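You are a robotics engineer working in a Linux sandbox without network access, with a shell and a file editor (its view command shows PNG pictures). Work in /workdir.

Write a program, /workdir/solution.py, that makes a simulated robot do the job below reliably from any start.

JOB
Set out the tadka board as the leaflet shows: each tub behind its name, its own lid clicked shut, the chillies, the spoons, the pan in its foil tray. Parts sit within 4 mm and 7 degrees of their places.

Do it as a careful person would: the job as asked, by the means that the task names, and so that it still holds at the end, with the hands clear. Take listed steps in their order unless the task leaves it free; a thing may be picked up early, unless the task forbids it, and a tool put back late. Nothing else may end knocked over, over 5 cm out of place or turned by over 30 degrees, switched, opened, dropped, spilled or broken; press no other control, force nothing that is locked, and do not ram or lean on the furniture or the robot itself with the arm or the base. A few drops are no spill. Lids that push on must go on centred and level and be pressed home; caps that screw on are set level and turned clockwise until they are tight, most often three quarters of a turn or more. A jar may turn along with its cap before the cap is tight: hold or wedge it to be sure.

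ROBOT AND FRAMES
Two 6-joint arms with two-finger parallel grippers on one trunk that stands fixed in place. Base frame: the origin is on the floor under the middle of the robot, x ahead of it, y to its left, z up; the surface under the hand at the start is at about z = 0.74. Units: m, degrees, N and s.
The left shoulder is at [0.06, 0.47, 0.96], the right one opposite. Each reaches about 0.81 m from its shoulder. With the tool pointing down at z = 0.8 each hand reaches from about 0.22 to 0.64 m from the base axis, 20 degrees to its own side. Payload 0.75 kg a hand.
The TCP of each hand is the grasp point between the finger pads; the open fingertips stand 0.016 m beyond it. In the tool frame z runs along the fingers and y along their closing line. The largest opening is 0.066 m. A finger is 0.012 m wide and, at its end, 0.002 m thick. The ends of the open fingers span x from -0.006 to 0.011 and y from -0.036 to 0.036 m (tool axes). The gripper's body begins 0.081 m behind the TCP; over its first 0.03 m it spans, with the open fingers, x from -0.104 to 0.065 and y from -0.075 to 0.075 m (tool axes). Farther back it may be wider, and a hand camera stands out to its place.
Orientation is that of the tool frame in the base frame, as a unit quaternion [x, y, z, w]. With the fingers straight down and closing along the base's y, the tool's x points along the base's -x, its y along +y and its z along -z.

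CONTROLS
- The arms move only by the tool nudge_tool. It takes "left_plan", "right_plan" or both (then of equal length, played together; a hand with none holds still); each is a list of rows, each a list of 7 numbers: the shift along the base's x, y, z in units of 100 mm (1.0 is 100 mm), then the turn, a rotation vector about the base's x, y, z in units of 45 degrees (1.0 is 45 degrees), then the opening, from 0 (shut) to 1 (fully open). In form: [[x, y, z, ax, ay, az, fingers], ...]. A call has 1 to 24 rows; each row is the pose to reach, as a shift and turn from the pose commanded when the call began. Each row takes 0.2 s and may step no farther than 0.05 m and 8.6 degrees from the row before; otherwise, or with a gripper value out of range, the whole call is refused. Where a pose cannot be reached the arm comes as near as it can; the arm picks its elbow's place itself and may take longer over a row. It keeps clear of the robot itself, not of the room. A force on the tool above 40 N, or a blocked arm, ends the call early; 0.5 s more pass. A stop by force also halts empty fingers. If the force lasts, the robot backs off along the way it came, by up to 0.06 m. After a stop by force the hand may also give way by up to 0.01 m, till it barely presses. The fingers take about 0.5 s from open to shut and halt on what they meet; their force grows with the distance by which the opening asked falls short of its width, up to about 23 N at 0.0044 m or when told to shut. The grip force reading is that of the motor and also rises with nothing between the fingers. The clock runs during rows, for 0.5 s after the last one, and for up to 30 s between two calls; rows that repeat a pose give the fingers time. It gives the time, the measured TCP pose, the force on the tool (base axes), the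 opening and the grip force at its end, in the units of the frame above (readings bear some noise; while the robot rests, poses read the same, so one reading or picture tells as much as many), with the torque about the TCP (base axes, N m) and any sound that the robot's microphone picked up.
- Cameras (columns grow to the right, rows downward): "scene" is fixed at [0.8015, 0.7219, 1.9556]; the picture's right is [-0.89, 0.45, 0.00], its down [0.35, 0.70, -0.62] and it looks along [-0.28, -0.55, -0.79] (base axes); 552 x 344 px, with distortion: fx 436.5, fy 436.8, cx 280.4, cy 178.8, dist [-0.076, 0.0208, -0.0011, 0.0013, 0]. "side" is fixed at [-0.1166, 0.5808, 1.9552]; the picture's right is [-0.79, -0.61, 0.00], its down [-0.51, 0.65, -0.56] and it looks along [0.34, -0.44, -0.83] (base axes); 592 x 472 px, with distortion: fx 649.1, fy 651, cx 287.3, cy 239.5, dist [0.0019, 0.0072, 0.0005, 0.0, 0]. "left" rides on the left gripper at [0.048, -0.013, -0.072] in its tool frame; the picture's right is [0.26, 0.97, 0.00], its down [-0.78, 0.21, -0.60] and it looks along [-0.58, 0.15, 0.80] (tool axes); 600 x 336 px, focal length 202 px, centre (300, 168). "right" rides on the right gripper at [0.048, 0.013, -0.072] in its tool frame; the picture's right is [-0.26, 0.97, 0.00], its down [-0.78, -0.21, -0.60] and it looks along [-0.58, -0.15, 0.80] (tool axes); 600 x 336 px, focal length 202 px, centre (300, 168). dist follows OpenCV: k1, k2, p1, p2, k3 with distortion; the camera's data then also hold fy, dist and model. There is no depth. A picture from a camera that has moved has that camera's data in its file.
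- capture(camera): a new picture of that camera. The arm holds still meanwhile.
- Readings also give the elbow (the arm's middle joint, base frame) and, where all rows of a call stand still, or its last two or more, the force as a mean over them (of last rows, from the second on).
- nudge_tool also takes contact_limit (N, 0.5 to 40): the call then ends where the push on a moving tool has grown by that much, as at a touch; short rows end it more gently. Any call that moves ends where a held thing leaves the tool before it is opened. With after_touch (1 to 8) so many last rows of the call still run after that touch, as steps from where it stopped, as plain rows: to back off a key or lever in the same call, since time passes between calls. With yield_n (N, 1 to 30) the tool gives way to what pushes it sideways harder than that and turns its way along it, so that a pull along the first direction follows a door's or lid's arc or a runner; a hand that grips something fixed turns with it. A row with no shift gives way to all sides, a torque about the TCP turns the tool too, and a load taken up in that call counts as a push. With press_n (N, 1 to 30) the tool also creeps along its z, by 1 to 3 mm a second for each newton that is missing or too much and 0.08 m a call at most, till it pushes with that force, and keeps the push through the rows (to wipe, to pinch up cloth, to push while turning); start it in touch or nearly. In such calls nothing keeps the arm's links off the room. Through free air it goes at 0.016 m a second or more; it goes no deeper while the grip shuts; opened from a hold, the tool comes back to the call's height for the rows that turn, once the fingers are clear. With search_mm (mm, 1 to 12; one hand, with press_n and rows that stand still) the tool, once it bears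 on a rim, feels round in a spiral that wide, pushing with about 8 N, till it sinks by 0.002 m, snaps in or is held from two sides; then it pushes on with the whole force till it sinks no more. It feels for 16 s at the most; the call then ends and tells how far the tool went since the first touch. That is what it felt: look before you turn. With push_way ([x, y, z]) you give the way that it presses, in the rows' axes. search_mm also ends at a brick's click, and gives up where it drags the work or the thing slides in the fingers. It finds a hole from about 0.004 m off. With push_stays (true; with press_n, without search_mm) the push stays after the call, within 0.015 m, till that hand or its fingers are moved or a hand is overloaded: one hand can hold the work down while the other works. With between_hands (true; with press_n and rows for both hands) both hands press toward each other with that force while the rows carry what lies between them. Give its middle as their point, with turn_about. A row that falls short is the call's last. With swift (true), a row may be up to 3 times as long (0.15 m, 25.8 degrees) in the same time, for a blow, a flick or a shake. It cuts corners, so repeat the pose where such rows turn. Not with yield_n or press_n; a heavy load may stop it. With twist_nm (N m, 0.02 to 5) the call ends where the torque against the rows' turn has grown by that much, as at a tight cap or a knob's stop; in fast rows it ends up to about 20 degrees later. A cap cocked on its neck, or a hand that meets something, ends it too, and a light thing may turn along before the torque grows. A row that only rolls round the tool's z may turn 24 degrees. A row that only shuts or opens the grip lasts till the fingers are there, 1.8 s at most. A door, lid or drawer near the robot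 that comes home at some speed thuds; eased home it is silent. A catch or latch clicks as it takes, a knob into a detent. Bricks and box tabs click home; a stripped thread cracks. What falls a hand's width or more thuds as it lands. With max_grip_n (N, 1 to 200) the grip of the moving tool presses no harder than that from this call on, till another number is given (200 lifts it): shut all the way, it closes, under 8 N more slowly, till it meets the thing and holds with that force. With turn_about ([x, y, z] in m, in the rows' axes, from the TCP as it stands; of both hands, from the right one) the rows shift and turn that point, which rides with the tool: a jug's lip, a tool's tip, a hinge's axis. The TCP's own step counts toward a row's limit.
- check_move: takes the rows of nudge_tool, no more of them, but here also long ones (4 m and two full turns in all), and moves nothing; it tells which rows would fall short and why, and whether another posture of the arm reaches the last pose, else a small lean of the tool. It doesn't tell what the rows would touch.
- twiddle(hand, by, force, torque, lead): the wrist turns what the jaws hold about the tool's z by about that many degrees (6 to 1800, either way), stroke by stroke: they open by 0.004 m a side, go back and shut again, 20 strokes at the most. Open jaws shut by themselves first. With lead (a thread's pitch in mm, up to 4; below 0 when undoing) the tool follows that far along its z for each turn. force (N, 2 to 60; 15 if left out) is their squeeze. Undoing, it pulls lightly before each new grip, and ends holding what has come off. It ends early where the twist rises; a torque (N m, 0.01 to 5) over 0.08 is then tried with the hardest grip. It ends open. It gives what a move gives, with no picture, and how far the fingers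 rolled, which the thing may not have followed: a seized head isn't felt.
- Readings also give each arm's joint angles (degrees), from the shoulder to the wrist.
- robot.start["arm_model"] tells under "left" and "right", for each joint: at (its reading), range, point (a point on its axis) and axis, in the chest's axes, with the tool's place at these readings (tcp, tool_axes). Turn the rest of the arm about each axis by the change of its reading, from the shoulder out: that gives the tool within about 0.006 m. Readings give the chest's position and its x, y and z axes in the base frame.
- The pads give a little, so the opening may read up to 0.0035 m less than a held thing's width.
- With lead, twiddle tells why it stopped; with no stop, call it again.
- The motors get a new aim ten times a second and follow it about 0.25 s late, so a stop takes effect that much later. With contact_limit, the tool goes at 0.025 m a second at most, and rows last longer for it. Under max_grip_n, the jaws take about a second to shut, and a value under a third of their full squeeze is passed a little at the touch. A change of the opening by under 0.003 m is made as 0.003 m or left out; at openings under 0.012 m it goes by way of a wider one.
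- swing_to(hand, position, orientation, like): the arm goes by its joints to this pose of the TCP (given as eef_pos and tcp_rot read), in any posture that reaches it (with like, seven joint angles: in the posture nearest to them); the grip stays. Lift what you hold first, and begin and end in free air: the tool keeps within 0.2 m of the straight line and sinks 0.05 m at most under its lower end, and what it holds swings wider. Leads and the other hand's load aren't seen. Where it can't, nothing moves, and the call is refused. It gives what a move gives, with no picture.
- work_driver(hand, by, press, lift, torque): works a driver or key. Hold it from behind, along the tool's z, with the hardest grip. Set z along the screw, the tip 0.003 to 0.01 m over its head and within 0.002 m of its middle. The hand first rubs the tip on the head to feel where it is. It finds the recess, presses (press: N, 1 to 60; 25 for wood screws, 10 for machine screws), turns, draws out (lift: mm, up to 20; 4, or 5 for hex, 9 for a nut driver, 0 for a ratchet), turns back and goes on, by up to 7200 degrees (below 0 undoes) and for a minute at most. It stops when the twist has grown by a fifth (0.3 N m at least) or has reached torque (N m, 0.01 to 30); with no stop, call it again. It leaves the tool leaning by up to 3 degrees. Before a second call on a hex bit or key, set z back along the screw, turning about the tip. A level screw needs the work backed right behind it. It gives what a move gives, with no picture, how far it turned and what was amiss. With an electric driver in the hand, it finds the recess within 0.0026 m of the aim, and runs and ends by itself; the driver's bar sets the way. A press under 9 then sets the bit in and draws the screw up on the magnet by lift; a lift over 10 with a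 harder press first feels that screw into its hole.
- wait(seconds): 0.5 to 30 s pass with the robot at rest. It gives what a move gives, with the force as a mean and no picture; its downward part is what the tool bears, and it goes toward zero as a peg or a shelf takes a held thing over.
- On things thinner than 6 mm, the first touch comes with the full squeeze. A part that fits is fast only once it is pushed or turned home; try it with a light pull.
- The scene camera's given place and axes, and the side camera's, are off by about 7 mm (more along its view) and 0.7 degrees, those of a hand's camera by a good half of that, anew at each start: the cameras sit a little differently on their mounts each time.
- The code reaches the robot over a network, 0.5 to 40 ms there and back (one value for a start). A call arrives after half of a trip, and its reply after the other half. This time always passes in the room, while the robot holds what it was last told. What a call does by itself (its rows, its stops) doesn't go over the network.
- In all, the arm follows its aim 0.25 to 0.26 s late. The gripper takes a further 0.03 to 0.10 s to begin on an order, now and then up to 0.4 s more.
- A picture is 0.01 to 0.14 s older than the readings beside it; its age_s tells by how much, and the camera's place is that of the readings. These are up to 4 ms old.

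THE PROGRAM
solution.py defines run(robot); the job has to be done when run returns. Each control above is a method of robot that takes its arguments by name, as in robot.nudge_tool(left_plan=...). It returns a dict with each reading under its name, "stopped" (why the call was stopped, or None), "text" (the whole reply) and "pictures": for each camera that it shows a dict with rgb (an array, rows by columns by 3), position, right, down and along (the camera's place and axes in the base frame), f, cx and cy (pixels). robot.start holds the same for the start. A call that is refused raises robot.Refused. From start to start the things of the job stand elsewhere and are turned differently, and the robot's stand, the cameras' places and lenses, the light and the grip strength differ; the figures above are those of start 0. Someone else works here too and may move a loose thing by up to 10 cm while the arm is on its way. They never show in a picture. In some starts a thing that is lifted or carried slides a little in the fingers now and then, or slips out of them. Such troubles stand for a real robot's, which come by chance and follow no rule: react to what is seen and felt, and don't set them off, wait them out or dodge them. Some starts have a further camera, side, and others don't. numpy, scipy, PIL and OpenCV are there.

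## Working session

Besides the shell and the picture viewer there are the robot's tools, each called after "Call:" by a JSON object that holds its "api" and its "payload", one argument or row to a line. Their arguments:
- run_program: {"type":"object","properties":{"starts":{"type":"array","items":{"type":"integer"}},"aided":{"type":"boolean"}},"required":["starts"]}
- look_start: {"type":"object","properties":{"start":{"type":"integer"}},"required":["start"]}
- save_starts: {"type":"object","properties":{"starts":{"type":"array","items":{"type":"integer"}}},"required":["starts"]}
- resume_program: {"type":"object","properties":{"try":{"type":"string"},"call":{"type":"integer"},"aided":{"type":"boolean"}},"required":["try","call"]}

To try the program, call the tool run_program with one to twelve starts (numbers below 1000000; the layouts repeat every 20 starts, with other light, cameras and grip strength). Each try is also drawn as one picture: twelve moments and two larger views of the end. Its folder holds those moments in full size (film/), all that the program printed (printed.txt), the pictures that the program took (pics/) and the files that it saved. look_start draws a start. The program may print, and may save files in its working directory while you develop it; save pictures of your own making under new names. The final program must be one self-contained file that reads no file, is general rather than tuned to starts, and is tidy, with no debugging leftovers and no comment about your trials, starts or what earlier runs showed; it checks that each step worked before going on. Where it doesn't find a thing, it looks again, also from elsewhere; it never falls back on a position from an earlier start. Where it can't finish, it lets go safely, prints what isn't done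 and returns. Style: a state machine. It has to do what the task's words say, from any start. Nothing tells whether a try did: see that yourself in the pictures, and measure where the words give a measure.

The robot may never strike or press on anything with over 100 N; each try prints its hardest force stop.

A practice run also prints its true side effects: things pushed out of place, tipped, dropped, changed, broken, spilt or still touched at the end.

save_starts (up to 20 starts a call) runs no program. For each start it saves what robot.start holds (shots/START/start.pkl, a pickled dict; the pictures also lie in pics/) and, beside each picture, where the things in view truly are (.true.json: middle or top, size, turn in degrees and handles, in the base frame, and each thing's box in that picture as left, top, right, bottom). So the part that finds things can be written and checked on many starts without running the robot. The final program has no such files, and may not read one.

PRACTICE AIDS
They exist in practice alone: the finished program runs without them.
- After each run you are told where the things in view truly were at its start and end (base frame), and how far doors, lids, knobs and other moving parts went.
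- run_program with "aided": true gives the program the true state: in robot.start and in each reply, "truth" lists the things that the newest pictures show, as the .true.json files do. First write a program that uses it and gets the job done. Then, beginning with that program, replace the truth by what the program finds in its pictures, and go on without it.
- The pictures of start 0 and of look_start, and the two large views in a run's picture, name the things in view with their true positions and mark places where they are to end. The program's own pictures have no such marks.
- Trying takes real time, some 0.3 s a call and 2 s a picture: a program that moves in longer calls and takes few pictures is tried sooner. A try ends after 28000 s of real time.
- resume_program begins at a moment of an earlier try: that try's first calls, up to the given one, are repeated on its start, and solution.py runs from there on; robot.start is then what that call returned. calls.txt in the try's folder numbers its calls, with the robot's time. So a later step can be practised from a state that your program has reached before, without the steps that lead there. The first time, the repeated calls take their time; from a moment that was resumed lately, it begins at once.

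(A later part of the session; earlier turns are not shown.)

```bash
cd /workdir; cat src/60_job.py
```

```text
# ----------------------------------------------------------------------------------------------
# The job, as a state machine.
# ----------------------------------------------------------------------------------------------
class State(enum.Enum):
    SURVEY = "look over the table, calibrate the arms and find the things"
    BRING_BOARD = "slide the board to where both hands reach it well"
    CHOOSE = "take up the next part of the leaflet"
    FIND = "look for a part that is not where it was thought to be"
    PLAN = "choose the hand, the grasp and the way"
    APPROACH = "go over the part and look at it from close by"
    GRASP = "take the part"
    CARRY = "bring it over its place"
    SET_DOWN = "lower it into its place and let go"
    PRESS = "press a lid till it clicks"
    CHECK = "see that the part sits where it should"
    INSPECT = "look the whole board over"
    RECOVER = "come to a safe stand after a setback"
    FINISH = "take the hands away and report"
    END = "nothing more"


# Places of the right tool (x, y, z, heading, lean) that between them show its half of the table.
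LOOKOUTS = ((0.37, -0.11, 1.00, 20, 10), (0.43, -0.09, 0.94, 80, 15), (0.41, -0.15, 0.93, -20, 30),
            (0.47, -0.11, 0.93, 45, 25), (0.31, -0.33, 0.97, 0, 5), (0.42, -0.33, 0.96, 0, 15),
            (0.54, -0.33, 0.96, 0, 20), (0.51, -0.43, 0.96, 80, 15), (0.51, -0.27, 0.96, -70, 15),
            (0.55, -0.31, 0.96, 140, 5))
PARKED = (0.30, -0.40, 1.05, -20, 0)
PRESS_FORCES, PRESS_GAPE = (10, 16, 22, 28, 34), 20 * MM
NUDGES = np.array([(0, 0), (0, 1.2), (0, -1.2), (0, 2.4), (0, -2.4), (1.6, 0), (-1.6, 0), (0, 3.6), (0, -3.6)]) * MM
MOST_TRIES = 9


def mirrored(hand, x, y, z, heading, lean):
    side = -SIDES[hand]
    return pose((x, side * y, z), tool_rotation(side * heading * DEG, lean * DEG))


class Job:
    def __init__(self, robot):
        self.robot = robot
        self.calibration = Calibration(robot.start)
        self.arms = [Arm(robot, hand, self.calibration) for hand in SIDES]
        self.scene = Scene(self.calibration)
        self.part = self.transfer = self.held = self.taken = None
        self.tries = collections.Counter()

    def run(self):
        state = State.SURVEY
        while state is not State.END:
            try:
                state = getattr(self, state.name.lower())()
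            except (Setback, self.robot.Refused) as setback:
                print(f"Setback on trying to {state.value} ({self.part.name if self.part else 'board'}): {setback}")
                self.tries[State.RECOVER] += 1
                state = self.after_setback(state, setback)

    def after_setback(self, state, setback):
        if state is State.FINISH:
            return State.END
        if self.tries[State.RECOVER] > 60:
            return State.FINISH
        only_shifted = isinstance(setback, Slip) and self.held is not None and self.holds()
        return State.CARRY if only_shifted else State.RECOVER

    # Moving and looking -----------------------------------------------------------------------
    def way(self, arm, target):
        carried = [] if self.held is None else [self.part]
        load = apply(self.held, self.part.load) if carried else ()
        solids = self.scene.supports() + self.scene.obstacles(*carried)
        return route(arm, arm.tool, target, solids, max(arm.width, arm.opening), load)

    def travel(self, arm, target):
        arm.limber_up()
        way = self.way(arm, target)
        if way is None:
            raise Setback("there is no clear way")
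        arm.move(*way, stride=0.035 if self.held is None else 0.025)

    def park(self, *arms):
        for arm in arms:
            target = mirrored(arm.hand, *PARKED)
            if norm(arm.tool[:3, 3] - target[:3, 3]) > 0.03:
                self.travel(arm, target)

    def take_turn(self, arm):
        """Gives the table to this arm, with its fingers open."""
        self.park(*(other for other in self.arms if other is not arm))
        arm.opening = FULL_OPENING

    def look(self, arm):
        view = arm.view(arm.picture(), arm.q)
        self.scene.watch_board(view)
        return view

    def look_at(self, point, heading, distance=0.2, leans=(20, 35, 5)):
        """A view of the point from as near this heading as the nearer hand can have it: a list of one or none."""
        arm = min(self.arms, key=lambda arm: norm(point - shoulder(arm.hand))) if self.transfer is None else self.transfer.arm
        self.take_turn(arm)
        for turn, lean in itertools.product((0, 20, -20, 40, -40, 60, -60), leans):
            tool = viewpoint(point, heading + turn * DEG, lean * DEG, distance)
            if slack(arm.joints(tool)) > 12 * DEG and self.way(arm, tool):
                self.travel(arm, tool)
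                return [self.look(arm)]
        return []

    def overview(self):
        """For a part too large to be seen whole from where it is taken, two views from farther off."""
        point = apply(self.part.place, 0.02 * UP)
        outward = math.atan2(*(point - shoulder(self.transfer.arm.hand))[1::-1])
        return [view for side in (-1, 1) if self.part.large
                for view in self.look_at(point, outward + side * 45 * DEG, 0.19, (20, 30, 5))]

    def tour(self):
        """Views of the whole table, each time from somewhat other places."""
        self.tries[State.SURVEY] += 1
        offset = 0.03 * min(1, self.tries[State.SURVEY] - 1) * bearings(2.4 * self.tries[State.SURVEY])
        views = []
        for arm in sorted(self.arms, key=lambda arm: -norm(arm.tool[:3, 3] - mirrored(arm.hand, *PARKED)[:3, 3])):
            self.take_turn(arm)
            shots = []
            for lookout in LOOKOUTS:
                tool = shifted(mirrored(arm.hand, *lookout), offset)
                while slack(arm.joints(tool)) < 10 * DEG and tool[0, 3] > 0.3:
                    tool = shifted(tool, 0.01 * unit((shoulder(arm.hand) - tool[:3, 3]) * (1, 1, 0)))
                if self.way(arm, tool):
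                    self.travel(arm, tool)
                    shots.append((arm.picture(), arm.q))
            if self.tries[State.SURVEY] == 1:
                arm.calibrate_mount([picture for picture, _ in shots])
            for shot in shots:
                views.append(arm.view(*shot))
                self.scene.watch_board(views[-1])
        for view in views:
            view.camera = self.calibration.camera(view.hand, view.q)
        return views

    # Holding a part ---------------------------------------------------------------------------
    def holds(self):
        arm, part = self.transfer.arm, self.part
        least, most = max(0.4 * part.girth, part.girth - 6 * MM), min(part.gape - 4 * MM, part.girth + 9 * MM)
        return arm.grip > 0.6 and least < arm.width < most

    def way_in(self, nudge=(0.0, 0.0)):
        """The tool's poses and pushes on the held part's way into its target."""
        if not self.holds():
            raise Setback("it has slipped out")
        target = self.scene.board.place @ shifted(self.transfer.target, (*nudge, 0))
        stages, pushes = zip(*self.part.way_in(apply(inverse(self.held), FINGERTIP)))
        return target @ np.array(stages) @ inverse(self.held), np.array(pushes) @ target[:3, :3].T

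    def above(self, nudge=(0.0, 0.0)):
        return self.way_in(nudge)[0][0]

    def see_held(self, lifted=True):
        """Looks how the part lies in the fingers now."""
        arm, part = self.transfer.arm, self.part
        part.place = arm.tool @ self.held
        view = self.look(arm)
        tool, tip = arm.tool, apply(arm.tool, FINGERTIP)
        guesses, leeway = part.in_grip(tool, tool @ self.taken, lifted)
        fit = max((fit_outline([view], part.shape, guess, leeway, tip, 20, tries=3) for guess in guesses),
                  key=lambda fit: fit.merit)
        if fit.share > 0.6 and fit.seen > 12:
            self.held = inverse(tool) @ fit.place
            if isinstance(part, Tub):
                turn = part.label_turn(fit.place, [view], [])
                if part.legible and abs(turn) < 25 * DEG:
                    self.held = self.held @ pose(rotation=rot_z(turn))

    def lower(self, nudge):
        """Lowers the part till it is in or stands on something; gives its height over its target."""
        arm = self.transfer.arm
        tools, pushes = self.way_in(nudge)
        sunk = 0.0
        for tool, push in zip(tools[1:], pushes[1:]):
            for _ in range(4):
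                with contextlib.suppress(Slip):
                    arm.move(raised(tool, sunk), stride=0.007, free=False, push=push)
                    break
                sunk = 0.0
            if not self.holds():
                return 0.0
            over = arm.tool[2, 3] - tool[2, 3]
            if over > 8 * MM:
                break
            sunk = max(0.0, sunk - 0.7 * over)
        return arm.tool[2, 3] - tools[-1][2, 3] + self.part.drop

    def let_go(self, arm, gape):
        arm.set_opening(gape, rows=2)
        self.held = None
        self.calibration.loosen_board(0.5 * MM)
        arm.move(*(arm.within_reach(backed(arm.tool, length)) for length in (0.015, STANDOFF)), stride=0.02)

    # The states -------------------------------------------------------------------------------
    def survey(self):
        views = self.tour()
        if self.scene.board.place is None:
            return State.SURVEY if self.tries[State.SURVEY] < 3 else State.FINISH
        self.scene.search_all(views)
        self.scene.fence_off()
        return State.CHOOSE

    def bring_board(self):
        self.tries[State.BRING_BOARD] += 1
        board, planner = self.scene.board, BoardPlanner(self.scene, self.arms)
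        way = planner.way()
        grips = way and planner.grips(way)
        if not grips:
            self.tries[State.BRING_BOARD] = MOST_TRIES
            return State.CHOOSE
        grasps, way = grips
        self.take_turn(self.arms[0])
        for arm, grasp in zip(self.arms, grasps):
            arm.opening = FULL_OPENING
            self.travel(arm, backed(board.place @ grasp, STANDOFF))
            self.look(arm)
        if norm(twist_between(way[0], board.place)[3:]) > 8 * MM:
            return State.CHOOSE
        for arm, grasp in zip(self.arms, grasps):
            arm.set_opening(board.gape)
            arm.move(board.place @ grasp, stride=0.015, free=False)
            if not arm.settle(board.place @ grasp, 2.5 * MM, 3 * MM, tries=1):
                raise Setback("the fingers did not get round its wall")
        for arm in self.arms:
            arm.set_opening(0.0, rows=2, max_grip_n=30)
            if arm.width < 3 * MM:
                raise Setback("the fingers missed its wall")
        grasps = [inverse(way[0]) @ arm.tool for arm in self.arms]
        move_together(self.arms, [np.array(way[1:]) @ grasp for grasp in grasps])
        for arm in self.arms:
            arm.relax()
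        felt = blend(*(arm.tool @ inverse(grasp) for arm, grasp in zip(self.arms, grasps)), 0.5)
        self.calibration.loosen_board(8 * MM, felt)
        self.scene.board_moved(self.calibration.board)
        for arm in self.arms:
            arm.set_opening(board.gape, rows=2)
        for arm in self.arms:
            self.let_go(arm, board.gape)
            arm.set_opening(FULL_OPENING)
            self.look(arm)
        self.park(*self.arms[1:])
        self.look_at(board.place[:3, 3] + (0, 0.02, 0), -50 * DEG, 0.26)
        return State.CHOOSE

    def open_parts(self):
        """The parts of the leaflet's first unfinished step that can still be done."""
        for step in self.scene.steps:
            parts = [part for part in step if not part.done and self.tries[part] < MOST_TRIES
                     and (part.base is None or part.base.done)]
            if parts:
                return parts
        return []

    def choose(self):
        self.transfer = self.part = None
        for thing in (*self.scene.parts, self.scene.holder):
            if thing.place is None and self.tries[thing, State.FIND] < 3:
                self.part = thing
                return State.FIND
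        if self.tries[State.BRING_BOARD] < 5 and not any(part.done for part in self.scene.parts):
            return State.BRING_BOARD
        parts = self.open_parts()
        if not parts:
            return State.INSPECT
        self.part = min(parts, key=lambda part: self.tries[part, State.PLAN])
        if self.part.place is None:
            self.tries[self.part] = MOST_TRIES
            return State.CHOOSE
        return State.PLAN

    def find(self):
        thing = self.part
        self.tries[thing, State.FIND] += 1
        if thing.last_seen is not None:
            views, area = [], area_round(thing.last_seen, 0.15)
            for heading in (0, 70, -70):
                views += self.look_at(thing.last_seen, heading * DEG, 0.27)
            self.scene.search(thing, views, area)
            thing.last_seen = None
        else:
            self.scene.search_all(self.tour())
        if thing.place is not None:
            self.tries[thing, State.FIND] = 0
        return State.CHOOSE

    def plan(self):
        self.tries[self.part, State.PLAN] += 1
        if self.tries[self.part] >= MOST_TRIES or self.tries[self.part, State.PLAN] > 3 * MOST_TRIES:
            self.tries[self.part] = MOST_TRIES
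            return State.CHOOSE
        self.transfer = Planner(self.scene, self.arms, self.part).plan()
        if self.transfer is None:
            raise Setback("no grasp will do")
        return State.APPROACH

    def approach(self):
        arm, part, scene = self.transfer.arm, self.part, self.scene
        planned = part.place
        views = self.overview()
        self.take_turn(arm)
        self.travel(arm, backed(part.place @ self.transfer.grasp, STANDOFF))
        views.insert(0, self.look(arm))
        if not scene.refit(part, views):
            part.lose()
            return State.CHOOSE
        if not scene.check_neighbours(part, views[0]):
            return State.CHOOSE
        change = twist_between(planned, part.place)
        as_planned = norm(change[3:]) < 8 * MM and norm(change[:3]) < 10 * DEG
        return State.GRASP if as_planned and freedom(arm, part.place @ self.transfer.grasp) else State.PLAN

    def grasp(self):
        arm, part, grasp = self.transfer.arm, self.part, self.transfer.grasp
        self.tries[part] += 1
        tool = part.place @ grasp
        arm.set_opening(part.gape)
        arm.move(backed(tool, 0.022), tool, stride=0.015, free=False)
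        blocked = (inverse(tool) @ arm.tool)[2, 3] < -5 * MM
        if blocked or not (arm.settle(tool, 1.6 * MM, 2 * MM, 2) or arm.settle(tool, 3 * MM, 3.5 * MM, 1)):
            raise Setback("the fingers did not get round it")
        part.take(arm)
        if isinstance(part, Foil) and arm.width > part.THIN and self.tries[part, State.GRASP] % 4 < 3:
            self.tries[part, State.GRASP] += 1
            self.tries[part] -= 1
            self.let_go(arm, part.gape)
            part.place = part.place @ pose(rotation=rot_z(part.FACET / 2))
            return State.APPROACH
        self.tries[part, State.GRASP] = 0
        if not self.holds():
            raise Setback("the fingers missed it")
        off = twist_between(np.eye(4), inverse(arm.tool) @ tool) * (0, 1, 0, 1, 0, 1)
        self.held = self.taken = twisted(inverse(grasp), off, np.zeros(3))
        if len(part.swivels) > 1:
            self.see_held(lifted=False)
            self.taken, part.place = self.held, arm.tool @ self.held
        self.transfer.origin = inverse(self.scene.board.place) @ part.place
        arm.sounds.clear()
        arm.move(raised(tool, 0.02), stride=0.012, free=False)
        return State.CARRY

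    def carry(self):
        self.travel(self.transfer.arm, raised(self.above(), 12 * MM))
        return State.SET_DOWN

    def set_down(self):
        arm, part = self.transfer.arm, self.part
        for nudge in NUDGES:
            for _ in range(3):
                self.see_held()
                above = self.above(nudge)
                near = norm(twist_between(arm.tool, above)[3:]) < 3 * MM
                arm.settle(above)
                if near:
                    break
            if self.lower(nudge) < 5.5 * MM:
                part.place = self.scene.board.place @ self.transfer.target
                self.let_go(arm, part.gape)
                return State.CHECK
            arm.move(above, stride=0.008, free=False)
        raise Setback("it does not go in")

    def press(self):
        arm, lid = self.transfer.arm, self.part
        self.tries[lid] += 1
        top = apply(lid.place, lid.HEIGHT * UP)
        outward = math.atan2(*(top - shoulder(arm.hand))[1::-1])
        turns, leans = np.radians(list(itertools.product((0, 20, -20), (0, 10, 20, 30, 40, 50)))).T
        tools = np.array([pose(top, tool_rotation(outward + turn, lean)) @ pose(-FINGER_EDGES[1])
                          for turn, lean in zip(turns, leans)])
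        scores = ease(arm, tools, PRESS_GAPE, [], self.scene.obstacles(lid, lid.base)) * np.exp(-turns ** 2 - leans)
        if not scores.any():
            raise Setback("the fingers can't get at it")
        tool = tools[scores.argmax()]
        arm.opening = PRESS_GAPE
        self.travel(arm, raised(tool, 0.02))
        arm.settle(raised(tool, 6 * MM), 1 * MM, 2 * MM)
        arm.move(raised(tool, -3 * MM), stride=0.006, free=False)
        for force in PRESS_FORCES:
            arm.push_down(tool, force)
            if arm.clicked():
                break
        arm.move(tool, raised(tool, 0.02), backed(tool, STANDOFF), stride=0.02, free=False)
        self.calibration.loosen_board(1 * MM)
        lid.place = raised(lid.place, -2 * MM * arm.clicked())
        return State.CHECK

    def check(self):
        arm, part, scene = self.transfer.arm, self.part, self.scene
        arm.set_opening(FULL_OPENING)
        views = [self.look(arm)]
        views = self.overview() + views
        if not scene.refit(part, views):
            part.lose()
            return State.CHOOSE
        if isinstance(part, Tub) and not part.legible and scene.on_board(part.place):
            scene.refit(part, views + self.look_at(part.centre, yaw_of(part.place) + math.pi / 2, 0.15, (30, 40, 20)))
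        if not part.sits(scene.board.place, strict=self.tries[part] < 3):
            return State.PLAN
        if isinstance(part, Lid) and not arm.clicked():
            return State.PRESS if self.tries[part] < MOST_TRIES else State.CHOOSE
        part.done = True
        return State.CHOOSE

    def inspect(self):
        scene, board = self.scene, self.scene.board.place
        views = []
        for x, y in ((0.074, -0.03), (0.074, 0.06), (-0.073, -0.07), (-0.073, 0.07)):
            views += self.look_at(apply(board, (x, y, 0.02)), yaw_of(board) + math.pi / 2, 0.2, (30, 45, 15))
        for part in scene.parts:
            if part.done:
                scene.refit(part, views)
        return State.FINISH

    def recover(self):
        part, transfer = self.part, self.transfer
        self.tries[part] += 1
        for arm in self.arms:
            arm.limber_up()
        if self.held is not None:
            if self.holds() and transfer.target is not transfer.origin:
                transfer.target = transfer.origin
                return State.CARRY
            if self.holds():
                self.lower(NUDGES[0])
            part.place, self.held = transfer.arm.tool @ self.held, None
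            part.lose()
        for arm in self.arms:
            if arm.tool[2, 3] < 0.9:
                arm.relax()
                self.let_go(arm, min(FULL_OPENING, max(arm.opening, arm.width + 10 * MM)))
        return State.CHOOSE

    def finish(self):
        for arm in self.arms:
            arm.opening = FULL_OPENING
            self.park(arm)
        return State.END


def run(robot):
    job = Job(robot)
    job.run()
    missing = [part.name for step in job.scene.steps for part in step if not part.done]
    print("Not done: " + ", ".join(missing) if missing else "The tadka board is set out.")
```

```bash
cd /workdir; cat src/26_things.py
```

```text
# ----------------------------------------------------------------------------------------------
# The things. Each has its frame in the middle of its foot, with z up as it stands in its place.
# ----------------------------------------------------------------------------------------------
ALL_ROUND = range(0, 360, 15)
LEANS = (-30, -15, 0, 10, 20, 30, 40)


def rings(*profile, count=48):
    """The cloud of a round body, from pairs of radius and height in mm."""
    around = bearings(np.arange(count) * 2 * math.pi / count)
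    return np.vstack([(radius * around + height * UP) * MM for radius, height in profile])


def pod(*stations):
    """A cloud of oval rings across x, from their x, y, half width and half height in mm."""
    angles = np.arange(16) * math.pi / 8
    return np.vstack([np.c_[np.full(16, x), y + wide * np.cos(angles), 6 + high * np.sin(angles)]
                      for x, y, wide, high in stations]) * MM


def solid_round(cloud):
    """The upright cylinder or the box that holds the cloud."""
    low, high = cloud.min(0), cloud.max(0)
    upright = low[2] == 0 and np.hypot(cloud[:, 0], cloud[:, 1]).max() < high[0] + 0.1 * MM
    return Solid(pose((low + high) / 2 * (1, 1, 0) + low * UP), high - low, upright)


@dataclass
class Grasp:
    """The tool's pose in a thing's frame, and how little that way of taking it is liked."""
    tool: np.ndarray
    cost: float = 0.0


def pinches(point, headings, leans=LEANS, best_lean=15, depth=0.0, cost=0.0):
    """Grasps of a point; lengths are in mm and angles in degrees."""
    return [Grasp(pinch(np.array(point) * MM, heading * DEG, lean * DEG, depth * MM),
                  cost + ((lean - best_lean) / 50) ** 2) for heading in headings for lean in leans]


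@dataclass
class Rest:
    """A way to lie: the pose over a point of the support, the yaws to try, and the likely supports."""
    attitude: np.ndarray
    yaws: int
    heights: tuple = (MAT_TOP, TABLE, BOARD_TOP)
    period: float = 2 * math.pi
    hidden: float = -1.0


class Thing:
    """Something to be seen and kept clear of. `place` is its pose, or None while that is unknown."""
    clouds = ()                                 # its convex pieces
    paint, step, spacing = PLAIN, EITHER, 3 * MM
    rests = (Rest(np.eye(4), 1),)
    typical_eye = UP                            # whence its outline is typical
    grain = 4 * MM                              # the step of a search for it
    leeway = spread([0, 0, 8 * DEG], [4 * MM, 4 * MM, 1.5 * MM])
    least_share = 0.5
    grasps = ()
    seats = ()                                  # ways in which it may sit in its place, in the board's frame
    lookalikes = ()                             # turns, in degrees, that leave most of its outline the same

    def __init__(self, name):
        self.tools = np.array([grasp.tool for grasp in self.grasps])
        self.liking = np.exp([-grasp.cost for grasp in self.grasps])
        self.name, self.place, self.last_seen = name, None, None
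        self.body = [solid_round(cloud) for cloud in self.clouds]
        self.points = np.vstack(self.clouds)
        low, high = self.points.min(0), self.points.max(0)
        self.middle, self.reach = (low + high) / 2, norm(high - low) / 2

    @property
    def centre(self):
        return apply(self.place, self.middle)

    def shape(self, eye):
        return Outline(self.paint).silhouette(self.clouds, eye, self.spacing, self.step)

    def accepts(self, fit):
        return fit.matched > self.least_share * (fit.seen + 10) and fit.painted > 0.35

    def solids(self):
        return [] if self.place is None else [solid.placed(self.place) for solid in self.body]

    def lose(self):
        if self.place is not None:
            self.place, self.last_seen = None, self.centre


class Board(Thing):
    """It is taken by the walls between its holes and its edges."""
    clouds = (lattice((-145, 145), (-130, 130), (-26, 0)), lattice((-135.4, -10.8), (11, 93), (0, 6.2)),
              lattice((-135.3, -10.9), (103, 124.8), (0, 36)))
    rests = (Rest(np.eye(4), 60, (BOARD_TOP,)),)
    grain = 10 * MM
    leeway = spread([3 * DEG, 3 * DEG, 5 * DEG], 10 * MM)
    least_share = 0.6
    grasps = [grasp for point, heading in (((-140.5, -60, -7), 90), ((-73, -126.5, -7), 0),
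                                           *(((138.7, y, -7), 90) for y in (-68, 12, 92)),
                                           *(((x, 122.2, -7), 0) for x in (38, 110)))
              for grasp in pinches(point, (heading, heading + 180))]
    gape = 30 * MM

    def shape(self, eye):
        return board_shape(eye)


class Mat(Thing):
    clouds = (lattice((-160, 160), (-125, 125), (0, 9)),)
    rests = (Rest(np.eye(4), 120, (TABLE,), math.pi),)

    def shape(self, eye):
        return Outline(PALE).rectangle(-0.16, 0.16, -0.125, 0.125, 9 * MM, 8 * MM)


class Holder(Thing):
    clouds = (lattice((-75, 75), (-13, 13), (0, 36)),)
    rests = (Rest(np.eye(4), 60, (MAT_TOP, TABLE), math.pi),)

    def shape(self, eye):
        outline = Outline(PALE).rectangle(-0.075, 0.075, -0.013, 0.013, 36 * MM, self.spacing)
        foot = Outline().rectangle(-0.075, 0.075, -0.013, 0.013, 0, self.spacing)
        facing = ((foot.points - eye) * foot.inward).sum(1) > 0.01
        return outline.add(foot.points[facing], foot.along[facing], foot.inward[facing])


class Part(Thing):
    """A thing that goes on the board: `goal` is its place in the board's frame, `base` what it needs there."""
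    girth, gape, squeeze = 0.0, 0.0, 12.0       # its width in the grip, the opening round it, the force
    socket = HOLE_DEPTH                         # how deep it goes into its place
    drop = -2 * MM                              # how far above its place the hand aims to let go
    swivels = (0,)                              # by how many degrees the shutting fingers may turn it
    any_yaw = large = tight = False
    tolerance = 2.6 * MM

    def __init__(self, name, goal, base=None):
        super().__init__(name)
        self.goal, self.base = goal, base
        self.load = self.points[::1 + len(self.points) // 70]
        self.done = False

    def take(self, arm):
        arm.set_opening(0.0, rows=2, max_grip_n=self.squeeze)

    def in_grip(self, tool, place, lifted):
        """Guesses at its pose in the fingers that took it at this place, and how far off they may be."""
        if lifted:
            guesses, leeway = [place], spread_along(tool[:3, :3], (1.2, 4, 1.2), (3, 0.6, 3))
        else:
            guesses = [spun(place, turn * DEG, apply(tool, FINGERTIP)) for turn in self.swivels]
            leeway = spread(0.5 * DEG, np.array([2, 2, 0.5]) * MM)
        leeway[2, 2] += (np.ptp(self.swivels) * DEG / 15) ** 2
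        return guesses, leeway

    def way_in(self, grip):
        """Poses and pushes, in the frame of its place, from just above that down into it; it is held at the grip."""
        heights = np.linspace(self.socket + 4 * MM, self.drop, 1 + math.ceil((self.socket - self.drop) / (11 * MM)))
        return [(pose(height * UP), NO_PUSH) for height in heights]

    def miss(self, board):
        """How far it is from its goal: sideways, upward and by turn."""
        twist = twist_between(self.goal, inverse(board) @ self.place)
        return norm(twist[3:5]), twist[5], tilt_of(self.place) if self.any_yaw else norm(twist[:3])

    def sits(self, board, strict):
        sideways, upward, turn = self.miss(board)
        return (sideways < (self.tolerance if strict else 3.9 * MM) and abs(upward) < 4 * MM
                and turn < (4.5 if strict else 6.8) * DEG)


class RoundPart(Part):
    typical_eye = np.array([0.13, 0.0, 0.2])
    leeway = spread(0, [4 * MM, 4 * MM, 1.5 * MM])
    any_yaw = True


class Tub(RoundPart):
    """Its label faces -y. `legible` tells whether the last look showed the label."""
    clouds = (rings((18.6, 0), (20.1, 0.7), (20.75, 2.3), (20.75, 47.7)),)
    AROUND = bearings((np.arange(360) + 90.5) * DEG)
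    WALL = 20.75 * MM * AROUND + (8 + 0.5 * np.arange(72))[:, None, None] * MM * UP
    step = RISES
    least_share = 0.42
    grasps = [grasp for heading in ALL_ROUND
              for grasp in pinches((0, 0, 31), [heading], LEANS, 25, 6, wrap((heading - 90) * DEG) ** 2 / 6)]
    girth, gape, squeeze = 41 * MM, 52 * MM, 30.0
    any_yaw = legible = False
    tolerance = 3.5 * MM

    def __init__(self, colour):
        super().__init__(f"{SPICES[colour]} tub", pose((*WELLS[colour], -HOLE_DEPTH)))
        self.colour, self.paint = colour, PAINTS[colour]

    def sits(self, board, strict):
        return super().sits(board, strict) and (self.legible or not strict)

    def pattern(self):
        """How the points of the wall are meant to look: 1 for white, 0 for colour or ink."""
        ink = np.zeros((90, 600), np.uint8)
        cv2.putText(ink, SPICES[self.colour].upper(), (10, 70), cv2.FONT_HERSHEY_SIMPLEX, 2, 255, 8)
        x, y, wide, high = cv2.boundingRect(ink)
        half = round(32 * high / wide)
        name = cv2.resize(ink[y:y + high, x:x + wide], (100, 2 * half), interpolation=cv2.INTER_AREA)
        pattern = np.full(self.WALL.shape[:2], float(self.colour == "white"))
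        pattern[21:51, 123:237] = 1
        pattern[36 - half:36 + half, 130:230] -= name[::-1] / 255
        return pattern

    def label_scores(self, place, view, solids):
        """For each degree of turn, how much the view speaks for the label lying there, or against it."""
        def soften(image, wide, high):
            return gaussian_filter(image, (2 * high, 2.76 * wide), mode=("nearest", "wrap"))

        wall, pattern = apply(place, self.WALL), self.pattern()
        sight = view.eye - wall[36]
        facing = (unit(sight) * (self.AROUND @ place[:3, :3].T)).sum(1)
        pixel, squarest = norm(sight[0]) / view.focal / MM, max(0.2, facing.max())
        weights = view.sees(wall.reshape(-1, 3), solids, 0.0).reshape(pattern.shape)
        weights = weights * np.maximum(0, facing - 0.3 * squarest) * 0.18 / max(pixel, 0.5) ** 2
        level = np.log(view.sample(view.rgb, view.project(wall)).min(2) + 14)
        detail = np.clip(level - soften(level * weights, 4, 4) / (soften(weights, 4, 4) + 1e-8), -0.6, 0.6)
        model = 0.55 * (soften(pattern, 0.7 * pixel, 0.7 * pixel / squarest) - soften(pattern, 4, 4))
        gains, costs = np.fft.rfft(2 * weights * detail), np.fft.rfft(weights)
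        shapes, sizes = np.fft.rfft(model).conj(), np.fft.rfft(model ** 2).conj()
        return np.max([np.fft.irfft((gains * np.roll(shapes, rise, 0) - costs * np.roll(sizes, rise, 0)).sum(0))
                       for rise in range(-6, 7, 2)], 0)

    def label_turn(self, place, views, solids):
        """By how much the tub is turned from this place; an unseen label lies where the views don't reach."""
        scores = sum((self.label_scores(place, view, solids) for view in views), np.zeros(360))
        self.legible = scores.max() > 0.7
        if not self.legible:
            scores = gaussian_filter(scores, 25, mode="wrap") + 0.7 * (np.arange(360) == 0)
        return wrap(scores.argmax() * DEG)


class Lid(RoundPart):
    HEIGHT = 12.8 * MM
    SEAT = 38.3 * MM
    clouds = (rings((23.7, 0), (23.7, 11.6), (23.3, 12.4), (22.5, 12.8)),)
    step, spacing = RISES, 2.5 * MM
    grasps = pinches((0, 0, 5.5), ALL_ROUND)
    girth, gape, squeeze = 46.5 * MM, 58 * MM, 30.0
    socket, drop = 9.5 * MM, -1 * MM
    tolerance = 3.8 * MM

    def __init__(self, tub):
        super().__init__(f"{tub.colour} lid", raised(tub.goal, self.SEAT), tub)
        self.paint = tub.paint


class Chilli(Part):
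    """Its tip points along +x. Where there is little room it is taken askew, and may turn in the grip."""
    clouds = (pod((-29.5, 3.4, 1.8, 1.7), (-28, 3.1, 5, 3.8), (-19, 1.1, 7.3, 4.8)),
              pod((-21, 1.2, 6.7, 4.5), (-12, 0.2, 9.6, 5.2), (-6, -0.5, 8.1, 5.2), (-1, -0.7, 5.8, 5)),
              pod((-3, -0.7, 5.8, 5), (8, -0.2, 8, 5), (18, 0.9, 5.3, 4.1), (30, 2.8, 0.9, 0.4)))
    paint, step, spacing = PAINTS["maroon"], RISES, 2.2 * MM
    rests = (Rest(np.eye(4), 24),)
    swivels = range(-54, 55, 9)
    grasps = [grasp for skew in (0, -12, 12, -24, 24, -36, 36)
              for grasp in pinches((-10, 0, 5), (skew, 180 + skew), cost=math.sqrt(abs(skew) / 25))]
    girth, gape, squeeze = 18.2 * MM, 36 * MM, 4.0
    socket, drop = TRAY_TOP - TRAY_FLOOR, 1.5 * MM

    def __init__(self, name, groove):
        super().__init__(name, pose((groove, GROOVE_Y, TRAY_FLOOR), rot_z(math.pi / 2)))


class Spoon(Part):
    """Its hollow faces -y. It is taken by the edges of its handle."""
    spacing = 2.2 * MM
    typical_eye = np.array([0.0, -1.0, 0.1])
    leeway = spread([1.5 * DEG, 1.5 * DEG, 5 * DEG], [4 * MM, 4 * MM, 1.5 * MM])
    grasps = (pinches((0, 0, 48), [90], (29, 33), 40, 4, 0.3) + pinches((0, 0, 53), [90], (37, 45, 55, 65), 40, 4)
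              + pinches((0, 0, 66), [90], (37, 45, 55, 65, 80, 95, 110, 125), 40, 4, 0.15))
    girth, gape, squeeze = 10 * MM, 19 * MM, 30.0
    socket, drop = RAIL_TOP - SLOT_FLOOR, -1 * MM
    tolerance = 3.5 * MM

    def __init__(self, name, slot, length, radius, depth):
        self.bowl = pose((0, -0.7 * MM, (length - radius) * MM), rot_x(-math.pi / 2))
        self.radius = radius * MM
        cap = rings(*[(radius * math.cos(a), depth * math.sin(a)) for a in np.arange(5) * 21 * DEG], count=24)
        handle = [lattice((-half, half), (-1, 1), [z])
                  for half, z in ((5.8, 0), (6, 33), (4.2, length - 2 * radius + 1))]
        self.clouds = (np.vstack(handle), apply(self.bowl, cap))
        standing = Rest(pose((0, 0, 4 * MM), rot_z(math.pi)), 6, (MAT_TOP,), math.pi, hidden=36 * MM)
        face_up = pose((0, 0, 1 * MM), rot_x(math.atan2(depth - 1.7, length - radius) - math.pi / 2))
        face_down = pose((0, 0, 1.7 * MM), rot_z(math.pi) @ rot_x(math.pi / 2))
        self.rests = (standing, *(Rest(shifted(attitude, [0, -self.bowl[2, 3], 0]), 48)
                                  for attitude in (face_up, face_down)))
        super().__init__(name, pose((slot, SLOT_Y, SLOT_FLOOR)))
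        self.body[1] = Solid(self.bowl, np.array([2 * radius, 2 * radius, depth]) * MM, True)

    def shape(self, eye):
        count = round(5 * self.radius / self.spacing) if eye[1] < 0 else 0
        hollow = Outline(Paint(contrast=0.08)).arc((0, 0, 0), self.radius, count, FALLS).placed(self.bowl)
        return hollow.silhouette(self.clouds, eye, self.spacing)

    def miss(self, board):
        """Its turn about the handle is left to the slot."""
        sideways, upward, turn = super().miss(board)
        return sideways, upward, tilt_of(self.place) if turn < 20 * DEG else turn


class Foil(RoundPart):
    """It is taken by its wall, gently."""
    clouds = (rings((60.5, 0), (60.5, 27)),)
    grasps = [Grasp(spun(grasp.tool, turn * DEG, np.zeros(3)), grasp.cost)
              for turn in ALL_ROUND for grasp in pinches((59, 0, 16.5), (-90, 90), best_lean=25)]
    girth, gape, squeeze, drop = 2.8 * MM, 24 * MM, 5.0, 1 * MM
    HELD_AT, TWIST = (0, 90, 180, 270), 4
    FACET, THIN = 22.5 * DEG, 3.25 * MM
    large = tight = True
    tolerance = 3.3 * MM

    def __init__(self):
        super().__init__("foil tray", pose((*FOIL_SEAT, -HOLE_DEPTH)))
        self.seats = [self.goal, raised(self.goal, 10 * MM)]
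        self.seats += [self.goal @ self.dipped(low, tilt, shift, 0) for low in bearings(np.arange(8) * 45 * DEG)
                       for tilt, shift in ((6, 0), (10, -10))]

    @staticmethod
    def dipped(low, tilt, shift, height):
        """Its pose with the edge on one side lowest, at this height and this far beyond its place."""
        return twisted(np.eye(4), np.r_[np.cross(UP, low) * tilt * DEG, (low * shift + UP * height) * MM], 0.06 * low)

    def take(self, arm):
        arm.nip(self.squeeze)

    def in_grip(self, tool, place, lifted):
        """It droops, and it swings sideways as its wall lines up with the fingers."""
        tip = apply(tool, FINGERTIP)
        near = unit(tip - place[:3, 3] - place[:3, 2] * ((tip - place[:3, 3]) @ place[:3, 2]))
        along = np.cross(place[:3, 2], near)
        guesses = [twisted(place, np.r_[-along * droop * DEG, along * swing * MM], tip)
                   for droop in (0, 3, 6) for swing in (-5, 0, 5)]
        return guesses, spread_along(np.array([near, along, place[:3, 2]]).T, (3, 3, 0.01), (1.2, 3, 2.5))

    def way_in(self, grip):
        """It fits tightly and jams if it tips. So the held edge goes half way in and is drawn to the wall,
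        and the tray is then turned to and fro till it has worked its way down."""
        near = unit(grip * (1, 1, 0))

        def stage(turn, tilt, shift, height, pull):
            twist = np.r_[np.cross(UP, near) * tilt * DEG, (near * shift + UP * height) * MM]
            return pose(rotation=rot_z(turn * DEG)) @ twisted(np.eye(4), twist, grip), pull * near

        return ([stage(0, 6, -6, 24, 0), stage(0, 6, -6, 6.3, 0), stage(0, 6, 0, 6.3, 0.5), stage(0, 1, 0, 6.3, 0.5)]
                + [stage(self.TWIST * (-1) ** k, 0, 0, height, 0.5) for k, height in enumerate((6, 6, 6, 6, 5, 4, 3))]
                + [stage(0, 0, 0, self.drop / MM, 0.2)])

    def sits(self, board, strict):
        """It can jam in its recess at a small slant."""
        _, upward, tilt = self.miss(board)
        return super().sits(board, strict) and upward < 2.2 * MM and tilt < 2.5 * DEG

    def shape(self, eye):
        outline = Outline(PALE).arc((0, 0, 27.6 * MM), 60.2 * MM, 96)
        toward = math.atan2(eye[1], eye[0])
        outline.arc((0, 0, 5.5 * MM), 59 * MM, 30, middle=toward + math.pi, span=2.4)
        if math.hypot(eye[0], eye[1]) > 0.08:
            outline.arc((0, 0, 0), 59.6 * MM, 16, middle=toward, span=1.3)
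        return outline


class Pan(Part):
    """Its handle points along +x."""
    clouds = (rings((47, 0), (53, 8), (53, 37)),
              np.vstack([lattice((70, 146), (-8.2, 8.2), (31, 43)), lattice((70, 146), (-10.2, 10.2), (33, 41))]))
    rests = (Rest(np.eye(4), 36),)
    lookalikes = range(8, 360, 8)
    grain = 6 * MM
    grasps = pinches((80, 0, 35), (0, 180), depth=3)
    girth, gape, squeeze = 21.5 * MM, 36 * MM, 30.0
    socket = 27 * MM
    large = True
    tolerance = 2.3 * MM

    def __init__(self, foil):
        super().__init__("pan", raised(foil.goal, 4.5 * MM) @ pose(rotation=rot_z(-math.pi / 2)), foil)

    def shape(self, eye):
        rim = Outline().arc((0, 0, 36.7 * MM), 50.4 * MM, 90, FALLS)
        return rim.silhouette(self.clouds[1:], eye, self.spacing, FALLS)
```

```bash
cd /workdir; cat src/30_arm.py
```

```text
# ----------------------------------------------------------------------------------------------
# The arms: where they truly are, and how to bring their soft joints to a pose.
# ----------------------------------------------------------------------------------------------
def kalman(covariance, jacobian, miss, noise):
    """The correction of a filter's state for one measurement, and the covariance after it."""
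    gain = np.linalg.solve(jacobian @ covariance @ jacobian.T + noise, jacobian @ covariance).T
    keep = np.eye(len(covariance)) - gain @ jacobian
    return gain @ miss, keep @ covariance @ keep.T + gain @ noise @ gain.T


def lever(offset):
    """Carries a twist over to a point that lies this offset away."""
    matrix = np.eye(6)
    matrix[3:, :3] = np.cross(np.eye(3), offset).T
    return matrix


def read_tool(hand, reply):
    return pose(reply[hand + "_eef_pos"], Rotation.from_quat(reply[hand + "_tcp_rot"]).as_matrix())


def read_camera(picture):
    axes = np.array([picture["right"], picture["down"], picture["along"]]).T
    return pose(picture["position"], Rotation.from_matrix(axes).as_matrix())


class Calibration:
    """Learns the errors of joint readings, arm bases and camera mounts, and where the board lies."""
    FIRST = {"left": 0, "right": 18}
    BOARD = slice(36, 39)

    def __init__(self, start):
        self.mounts = {hand: inverse(read_tool(hand, start)) @ read_camera(start["pictures"][hand])
                       for hand in SIDES}
        self.state = np.zeros(39)
        joints = np.array([0.9, 0.7, 0.7, 2.8, 1.0, 1.5]) * DEG
        base = np.r_[[0.3 * DEG] * 3, [1.5 * MM] * 3]
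        mount = np.r_[[0.4 * DEG] * 3, 4 * MM, 4 * MM, 7 * MM]
        self.covariance = np.diag(np.r_[joints, base, mount, joints, base, mount, 1, 1, 1] ** 2)
        self.loosen_board(0.0)

    def errors(self, hand):
        """The joint offsets, the base's twist and the mount's twist."""
        return self.state[self.FIRST[hand]:][:18].reshape(3, 6)

    @property
    def board(self):
        x, y, yaw = self.state[self.BOARD]
        return pose([x, y, BOARD_TOP], rot_z(yaw))

    def loosen_board(self, shift, place=None):
        """Keeps what was learnt so far, but allows that the board has moved by about this much."""
        if place is not None:
            self.state[self.BOARD] = place[0, 3], place[1, 3], yaw_of(place)
        self.covariance[self.BOARD, self.BOARD] += np.diag([shift, shift, shift / 0.15]) ** 2
        self.prior, self.information, self.sightings = self.state.copy(), np.linalg.inv(self.covariance), []

    def base(self, hand):
        return twisted(np.eye(4), self.errors(hand)[1], shoulder(hand))

    def tool(self, hand, q):
        return self.base(hand) @ forward(hand, q + self.errors(hand)[0])[0]

    def joints(self, hand, tool):
        return joints_for(hand, inverse(self.base(hand)) @ tool) - self.errors(hand)[0]

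    def mount(self, hand):
        return twisted(self.mounts[hand], self.errors(hand)[2], self.mounts[hand][:3, 3])

    def camera(self, hand, q):
        return self.tool(hand, q) @ self.mount(hand)

    def camera_jacobian(self, hand, q, mount_only=False):
        tool, joints = forward(hand, q + self.errors(hand)[0])
        eye = self.camera(hand, q)[:3, 3]
        jacobian = np.zeros((6, len(self.state)))
        block = jacobian[:, self.FIRST[hand]:][:, :18]
        block[:, 12:] = np.kron(np.eye(2), tool[:3, :3])
        if not mount_only:
            block[:, :6] = lever(eye - tool[:3, 3]) @ joints
            block[:, 6:12] = lever(eye - shoulder(hand))
            jacobian[:, self.BOARD] = -lever(eye - self.board[:3, 3])[:, [3, 4, 2]]
        return jacobian

    def doubt(self, hand, q):
        """The covariance of the camera's twist against the board."""
        jacobian = self.camera_jacobian(hand, q)
        return jacobian @ self.covariance @ jacobian.T

    def learn(self, view, fit, mount_only=False):
        """Takes in the board, or the hand's own fingers, as fitted in a view."""
        hand, q, carry = view.hand, view.q, lever(view.eye - fit.centre)
        noise = 2 * carry @ fit.covariance @ carry.T + spread(0.08 * DEG, 0.3 * MM)
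        if not mount_only:
            miss = twist_between(self.camera(hand, q), self.board @ inverse(fit.place) @ view.camera)
            if miss @ np.linalg.solve(self.doubt(hand, q) + noise, miss) > 60:
                self.loosen_board(norm(miss[3:]) + 0.15 * norm(miss[:3]))
        else:
            turn = np.kron(np.eye(2), self.tool(hand, q)[:3, :3])
            noise = turn @ noise @ turn.T
        self.sightings.append((hand, q, mount_only, inverse(fit.place) @ view.camera, np.linalg.inv(noise)))
        for round_ in range(3):
            normal, pull = self.information.copy(), self.information @ (self.prior - self.state)
            for hand, q, mount_only, camera, information in self.sightings:
                landmark = self.tool(hand, q) if mount_only else self.board
                miss = twist_between(self.camera(hand, q), landmark @ camera)
                trust = 1 / max(1.0, miss @ information @ miss / 20) if round_ else 1.0
                jacobian = self.camera_jacobian(hand, q, mount_only)
                normal += trust * jacobian.T @ information @ jacobian
                pull += trust * jacobian.T @ information @ miss
            self.covariance = np.linalg.inv(normal)
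            self.state = self.state + self.covariance @ pull


class Servo:
    """Tracks the pose that an arm is told to hold, and how far each joint sags and trails behind it."""
    SAG = np.array([0.0, -1.0, -0.5, 0.0, 0.25, 0.0]) * DEG
    PLAY = np.array([0.1, 0.76, 0.47, 0.15, 0.2, 0.11]) * DEG
    STILL = 0.1 * DEG
    STIFFNESS = np.array([43.0, 265.0, 227.0, 10.0, 37.0, 10.0])

    def __init__(self, hand, q):
        self.hand = hand
        self.sag, self.play = self.SAG.copy(), self.PLAY.copy()
        self.aim = forward(hand, q + self.sag)[0]
        self.covariance = np.diag(np.r_[[0.7 * DEG] * 3, [4 * MM] * 3, 0.5 * self.PLAY, 0.2 * self.PLAY] ** 2)

    def aim_for(self, q, change):
        """What to ask for so that the joints, moving by `change`, come to rest at q."""
        return forward(self.hand, q + self.sag + self.play * np.clip(change / self.STILL, -1, 1))[0]

    def bend(self, q, push):
        """How far the joints give when the tool pushes with this force."""
        return push @ forward(self.hand, q)[1][3:] / self.STIFFNESS

    def loosen(self, sag=0.0, aim=0.0):
        self.covariance += np.diag(np.r_[np.zeros(3), [aim] * 3, sag * self.PLAY, np.zeros(6)] ** 2)

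    def lose_track(self, q):
        self.aim = forward(self.hand, q + self.sag)[0]
        self.loosen(aim=6 * MM)

    def learn(self, q, change, travel):
        """Takes in where the joints came to rest in free air after a last move by `change`."""
        self.loosen(sag=0.05 + 0.7 * math.sqrt(travel))
        lag = joints_for(self.hand, self.aim) - q - self.sag
        moved = np.abs(change) > 1.5 * self.STILL
        way = np.where(moved, np.sign(change), np.sign(lag))
        taut = moved | (np.abs(lag) > self.play)
        if np.abs(lag).max() > 4 * DEG:
            self.lose_track(q)
            return
        if not taut.any():
            return
        per_twist = np.linalg.pinv(forward(self.hand, q)[1], 0.01)
        noise = per_twist @ spread(0.14 * DEG, 0.5 * MM) @ per_twist.T + np.eye(6) * (0.03 * DEG) ** 2
        jacobian = np.c_[-per_twist[:, :3] @ self.aim[:3, :3], -per_twist[:, 3:], np.eye(6), np.diag(way)]
        step, self.covariance = kalman(self.covariance, jacobian[taut], (lag - way * self.play)[taut],
                                       noise[np.ix_(taut, taut)])
        self.aim = pose(self.aim[:3, 3] + step[3:6], self.aim[:3, :3] @ from_rotvec(step[:3]))
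        self.sag = self.sag + step[6:12]
        self.play = np.clip(self.play + step[12:], 0.4 * self.PLAY, 2 * self.PLAY)


def heading_of(hand, tool):
    """The tool's heading, counted so that the wrist needn't pass its stop between two headings."""
    x, y, _ = tool[:3, 3] - shoulder(hand)
    outward = math.atan2(y, x)
    return outward + wrap(yaw_of(tool[:3, :3] @ rot_y(math.pi)) - outward)


def between(hand, first, second, share):
    """A pose on the straight way between two, with heading and lean changing evenly."""
    headings = [heading_of(hand, tool) for tool in (first, second)]
    leans = [pose(tool[:3, 3], rot_z(-heading) @ tool[:3, :3]) for tool, heading in zip((first, second), headings)]
    middle = blend(*leans, share)
    return pose(middle[:3, 3], rot_z(headings[0] + share * (headings[1] - headings[0])) @ middle[:3, :3])


def steps_along(hand, corners, stride):
    """Poses along the corners, at most a stride apart, that set out and arrive gently."""
    lengths = []
    for first, second in zip(corners, corners[1:]):
        turn = abs(heading_of(hand, second) - heading_of(hand, first))
        turn += abs(tilt_of(second) - tilt_of(first))
        twist = twist_between(first, second)
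        lengths.append(max(norm(twist[3:]) / stride, max(turn, norm(twist[:3])) / min(6 * DEG, 5 * stride)))
    steps = []
    for first, second, length in zip(corners, corners[1:], lengths):
        count = math.ceil(length + 1) if length > 1 else 1
        pace = np.minimum(1.0, 0.5 * np.minimum(np.arange(count) + 1, count - np.arange(count)))
        steps += [between(hand, first, second, share) for share in np.cumsum(pace) / pace.sum()]
    return steps


class Setback(Exception):
    """A step has not worked."""


class Slip(Setback):
    """The held thing has shifted in the fingers, or left them."""


class Arm:
    """One arm, moved in true coordinates."""

    def __init__(self, robot, hand, calibration):
        self.robot, self.hand, self.calibration = robot, hand, calibration
        self.sounds = []
        self.read(robot.start)
        self.servo = Servo(hand, self.q)
        self.opening = self.width

    def read(self, reply):
        side = -SIDES[self.hand]
        angles = np.radians(reply[self.hand + "_joint angles"])[[0, 1, 3, 4, 5, 6]] * [side, 1, 1, side, 1, side]
        tool, jacobian = forward(self.hand, angles)
        weights = np.r_[[0.7] * 3, [12.0] * 3]
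        jacobian, miss = jacobian * weights[:, None], twist_between(tool, read_tool(self.hand, reply)) * weights
        self.q = angles + np.linalg.solve(jacobian.T @ jacobian + np.eye(6), jacobian.T @ miss)
        self.width, self.grip = reply[self.hand + "_gripper_width"], reply[self.hand + "_grip_force"]
        self.reply = reply
        if reply.get("heard"):
            self.sounds.append(str(reply["heard"]))

    def clicked(self):
        return any("snap" in sound or "click" in sound for sound in self.sounds)

    @property
    def tool(self):
        return self.calibration.tool(self.hand, self.q)

    def joints(self, tools):
        return self.calibration.joints(self.hand, np.asarray(tools))

    def can_follow(self, tools):
        joints = self.joints(tools)
        return slack(joints).min() > 0 and np.abs(np.diff(joints, axis=0)).max(initial=0) < 40 * DEG

    def aims_along(self, tools, push=NO_PUSH):
        joints = np.vstack([self.q, self.joints(tools)])
        changes = np.diff(joints, axis=0)
        for k in range(1, len(changes)):
            changes[k] += 0.7 * np.clip(changes[k - 1], -self.servo.STILL, self.servo.STILL)
        return [self.servo.aim_for(q + self.servo.bend(q, push), change)
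                for q, change in zip(joints[1:], changes)], changes[-1]

    def rows(self, aims):
        share = min(1.0, self.opening / FULL_OPENING)
        twists = [twist_between(self.servo.aim, aim) for aim in aims]
        return [np.r_[twist[3:] / 0.1, twist[:3] / (45 * DEG), share].tolist() for twist in twists]

    def send(self, aims, **options):
        """Plays the aims in as many calls as they need."""
        spaced = [self.servo.aim]
        for aim in aims:
            last, twist = spaced[-1], twist_between(spaced[-1], aim)
            count = 1 + int(max(norm(twist[:3]) / (8.4 * DEG), norm(twist[3:]) / 0.048))
            spaced += [blend(last, aim, (k + 1) / count) for k in range(count)]
        del spaced[0]
        while spaced:
            count = min(24, len(spaced))
            while norm(to_rotvec(spaced[count - 1][:3, :3] @ self.servo.aim[:3, :3].T)) > 140 * DEG:
                count -= 1
            batch, spaced = spaced[:count], spaced[count:]
            self.read(self.robot.nudge_tool(**{self.hand + "_plan": self.rows(batch)}, **options))
            self.servo.aim = batch[-1]
            self.check_reply()

    def check_reply(self):
        why = self.reply["stopped"] or "out of reach" * ("out of reach" in self.reply["text"])
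        if why:
            self.servo.lose_track(self.q)
            raise (Slip if "left the tool" in why else Setback)(why)

    def move(self, *corners, stride=0.03, free=True, push=NO_PUSH):
        """Goes along straight lines through the corners. Unless `free`, the tool may touch things."""
        before, tools = self.q, steps_along(self.hand, [self.tool, *corners], stride)
        aims, change = self.aims_along(tools, push)
        self.send(aims)
        if free:
            if len(tools) <= 2:
                change = (self.q - before) * ((self.q - before) * change > 0)
            self.servo.learn(self.q, change, np.abs(self.q - before).max())

    def settle(self, target, sideways=0.7 * MM, height=1.2 * MM, tries=4):
        """Corrects the tool till it rests at the target, and tells whether it does."""
        for left in range(tries, -1, -1):
            miss = twist_between(self.tool, target)
            if norm(miss[3:5]) < sideways and abs(miss[5]) < height and norm(miss[:3]) < 1 * DEG:
                return True
            if left:
                self.move(target)
        return False

    def push_down(self, contact, force):
        """Presses straight down with about this force where the tool, at the pose `contact`, is borne."""
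        q = self.joints(contact)
        bend = self.servo.bend(q, -force * UP)
        aim = self.servo.aim_for(q + bend, bend)
        self.send([blend(self.servo.aim, aim, 0.5), aim])

    def relax(self):
        """Asks for the pose that the tool has, so that it stops pushing on what it touches."""
        self.send([self.servo.aim_for(self.q, np.zeros(6))])

    def within_reach(self, tool):
        """The pose, or one close by and no lower that is clear of the joints' stops and of the stretched arm."""
        steps = np.vstack([np.eye(6), -np.eye(6)[:5]]) * np.repeat([2 * DEG, 6 * MM], 3)
        for _ in range(10):
            if slack(self.joints(tool)) < LEAST_SLACK:
                tool = max((twisted(tool, step, tool[:3, 3]) for step in steps), key=lambda to: slack(self.joints(to)))
        return tool

    def limber_up(self):
        if slack(self.q) < LEAST_SLACK / 2:
            self.send([self.servo.aim_for(self.joints(self.within_reach(self.tool)), np.zeros(6))])

    def set_opening(self, opening, rows=1, **options):
        self.opening = opening
        self.send([self.servo.aim] * rows, **options)

    def nip(self, most):
        """Closes on a thin wall again and again till it is just held. The jaws stop up to a millimetre off
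        what is asked, and squeeze with their whole force if the wall stops them much short of that."""
        wall = 4.5 * MM
        for attempt in range(36):
            opening = max(2.4 * MM, wall - (0.15 + 0.012 * attempt) * MM)
            with contextlib.suppress(Slip):
                self.set_opening((12 - attempt % 5) * MM, max_grip_n=200)
                self.set_opening(opening, rows=2)
            if self.grip > max(1.8, 3.0 - 0.06 * attempt):
                break
            wall = (wall + self.width) / 2 if self.grip > 0.8 else min(wall, self.width)
        with contextlib.suppress(Slip):
            self.set_opening(opening, max_grip_n=most)

    def picture(self):
        return self.robot.capture(camera=self.hand)["pictures"][self.hand]

    def view(self, picture, q):
        """A picture that was taken at these joint angles, with the fingers left out."""
        view = View(picture, self.calibration.camera(self.hand, q), self.hand, q)
        cover_fingers(view, self.calibration.tool(self.hand, q), self.width)
        return view

    def calibrate_mount(self, pictures):
        view, fit = fit_fingers(pictures, self.calibration.mounts[self.hand])
        view.hand, view.q = self.hand, self.q
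        if fit.share > 0.6:
            self.calibration.learn(view, fit, mount_only=True)


def move_together(arms, paths):
    """Takes both tools along their paths in step."""
    aims = [arm.aims_along(path)[0] for arm, path in zip(arms, paths)]
    for first in range(0, len(aims[0]), 24):
        batches = [some[first:first + 24] for some in aims]
        reply = arms[0].robot.nudge_tool(**{arm.hand + "_plan": arm.rows(batch) for arm, batch in zip(arms, batches)})
        for arm, batch in zip(arms, batches):
            arm.read(reply)
            arm.servo.aim = batch[-1]
        if reply["stopped"]:
            for arm in arms:
                arm.servo.lose_track(arm.q)
            return
```

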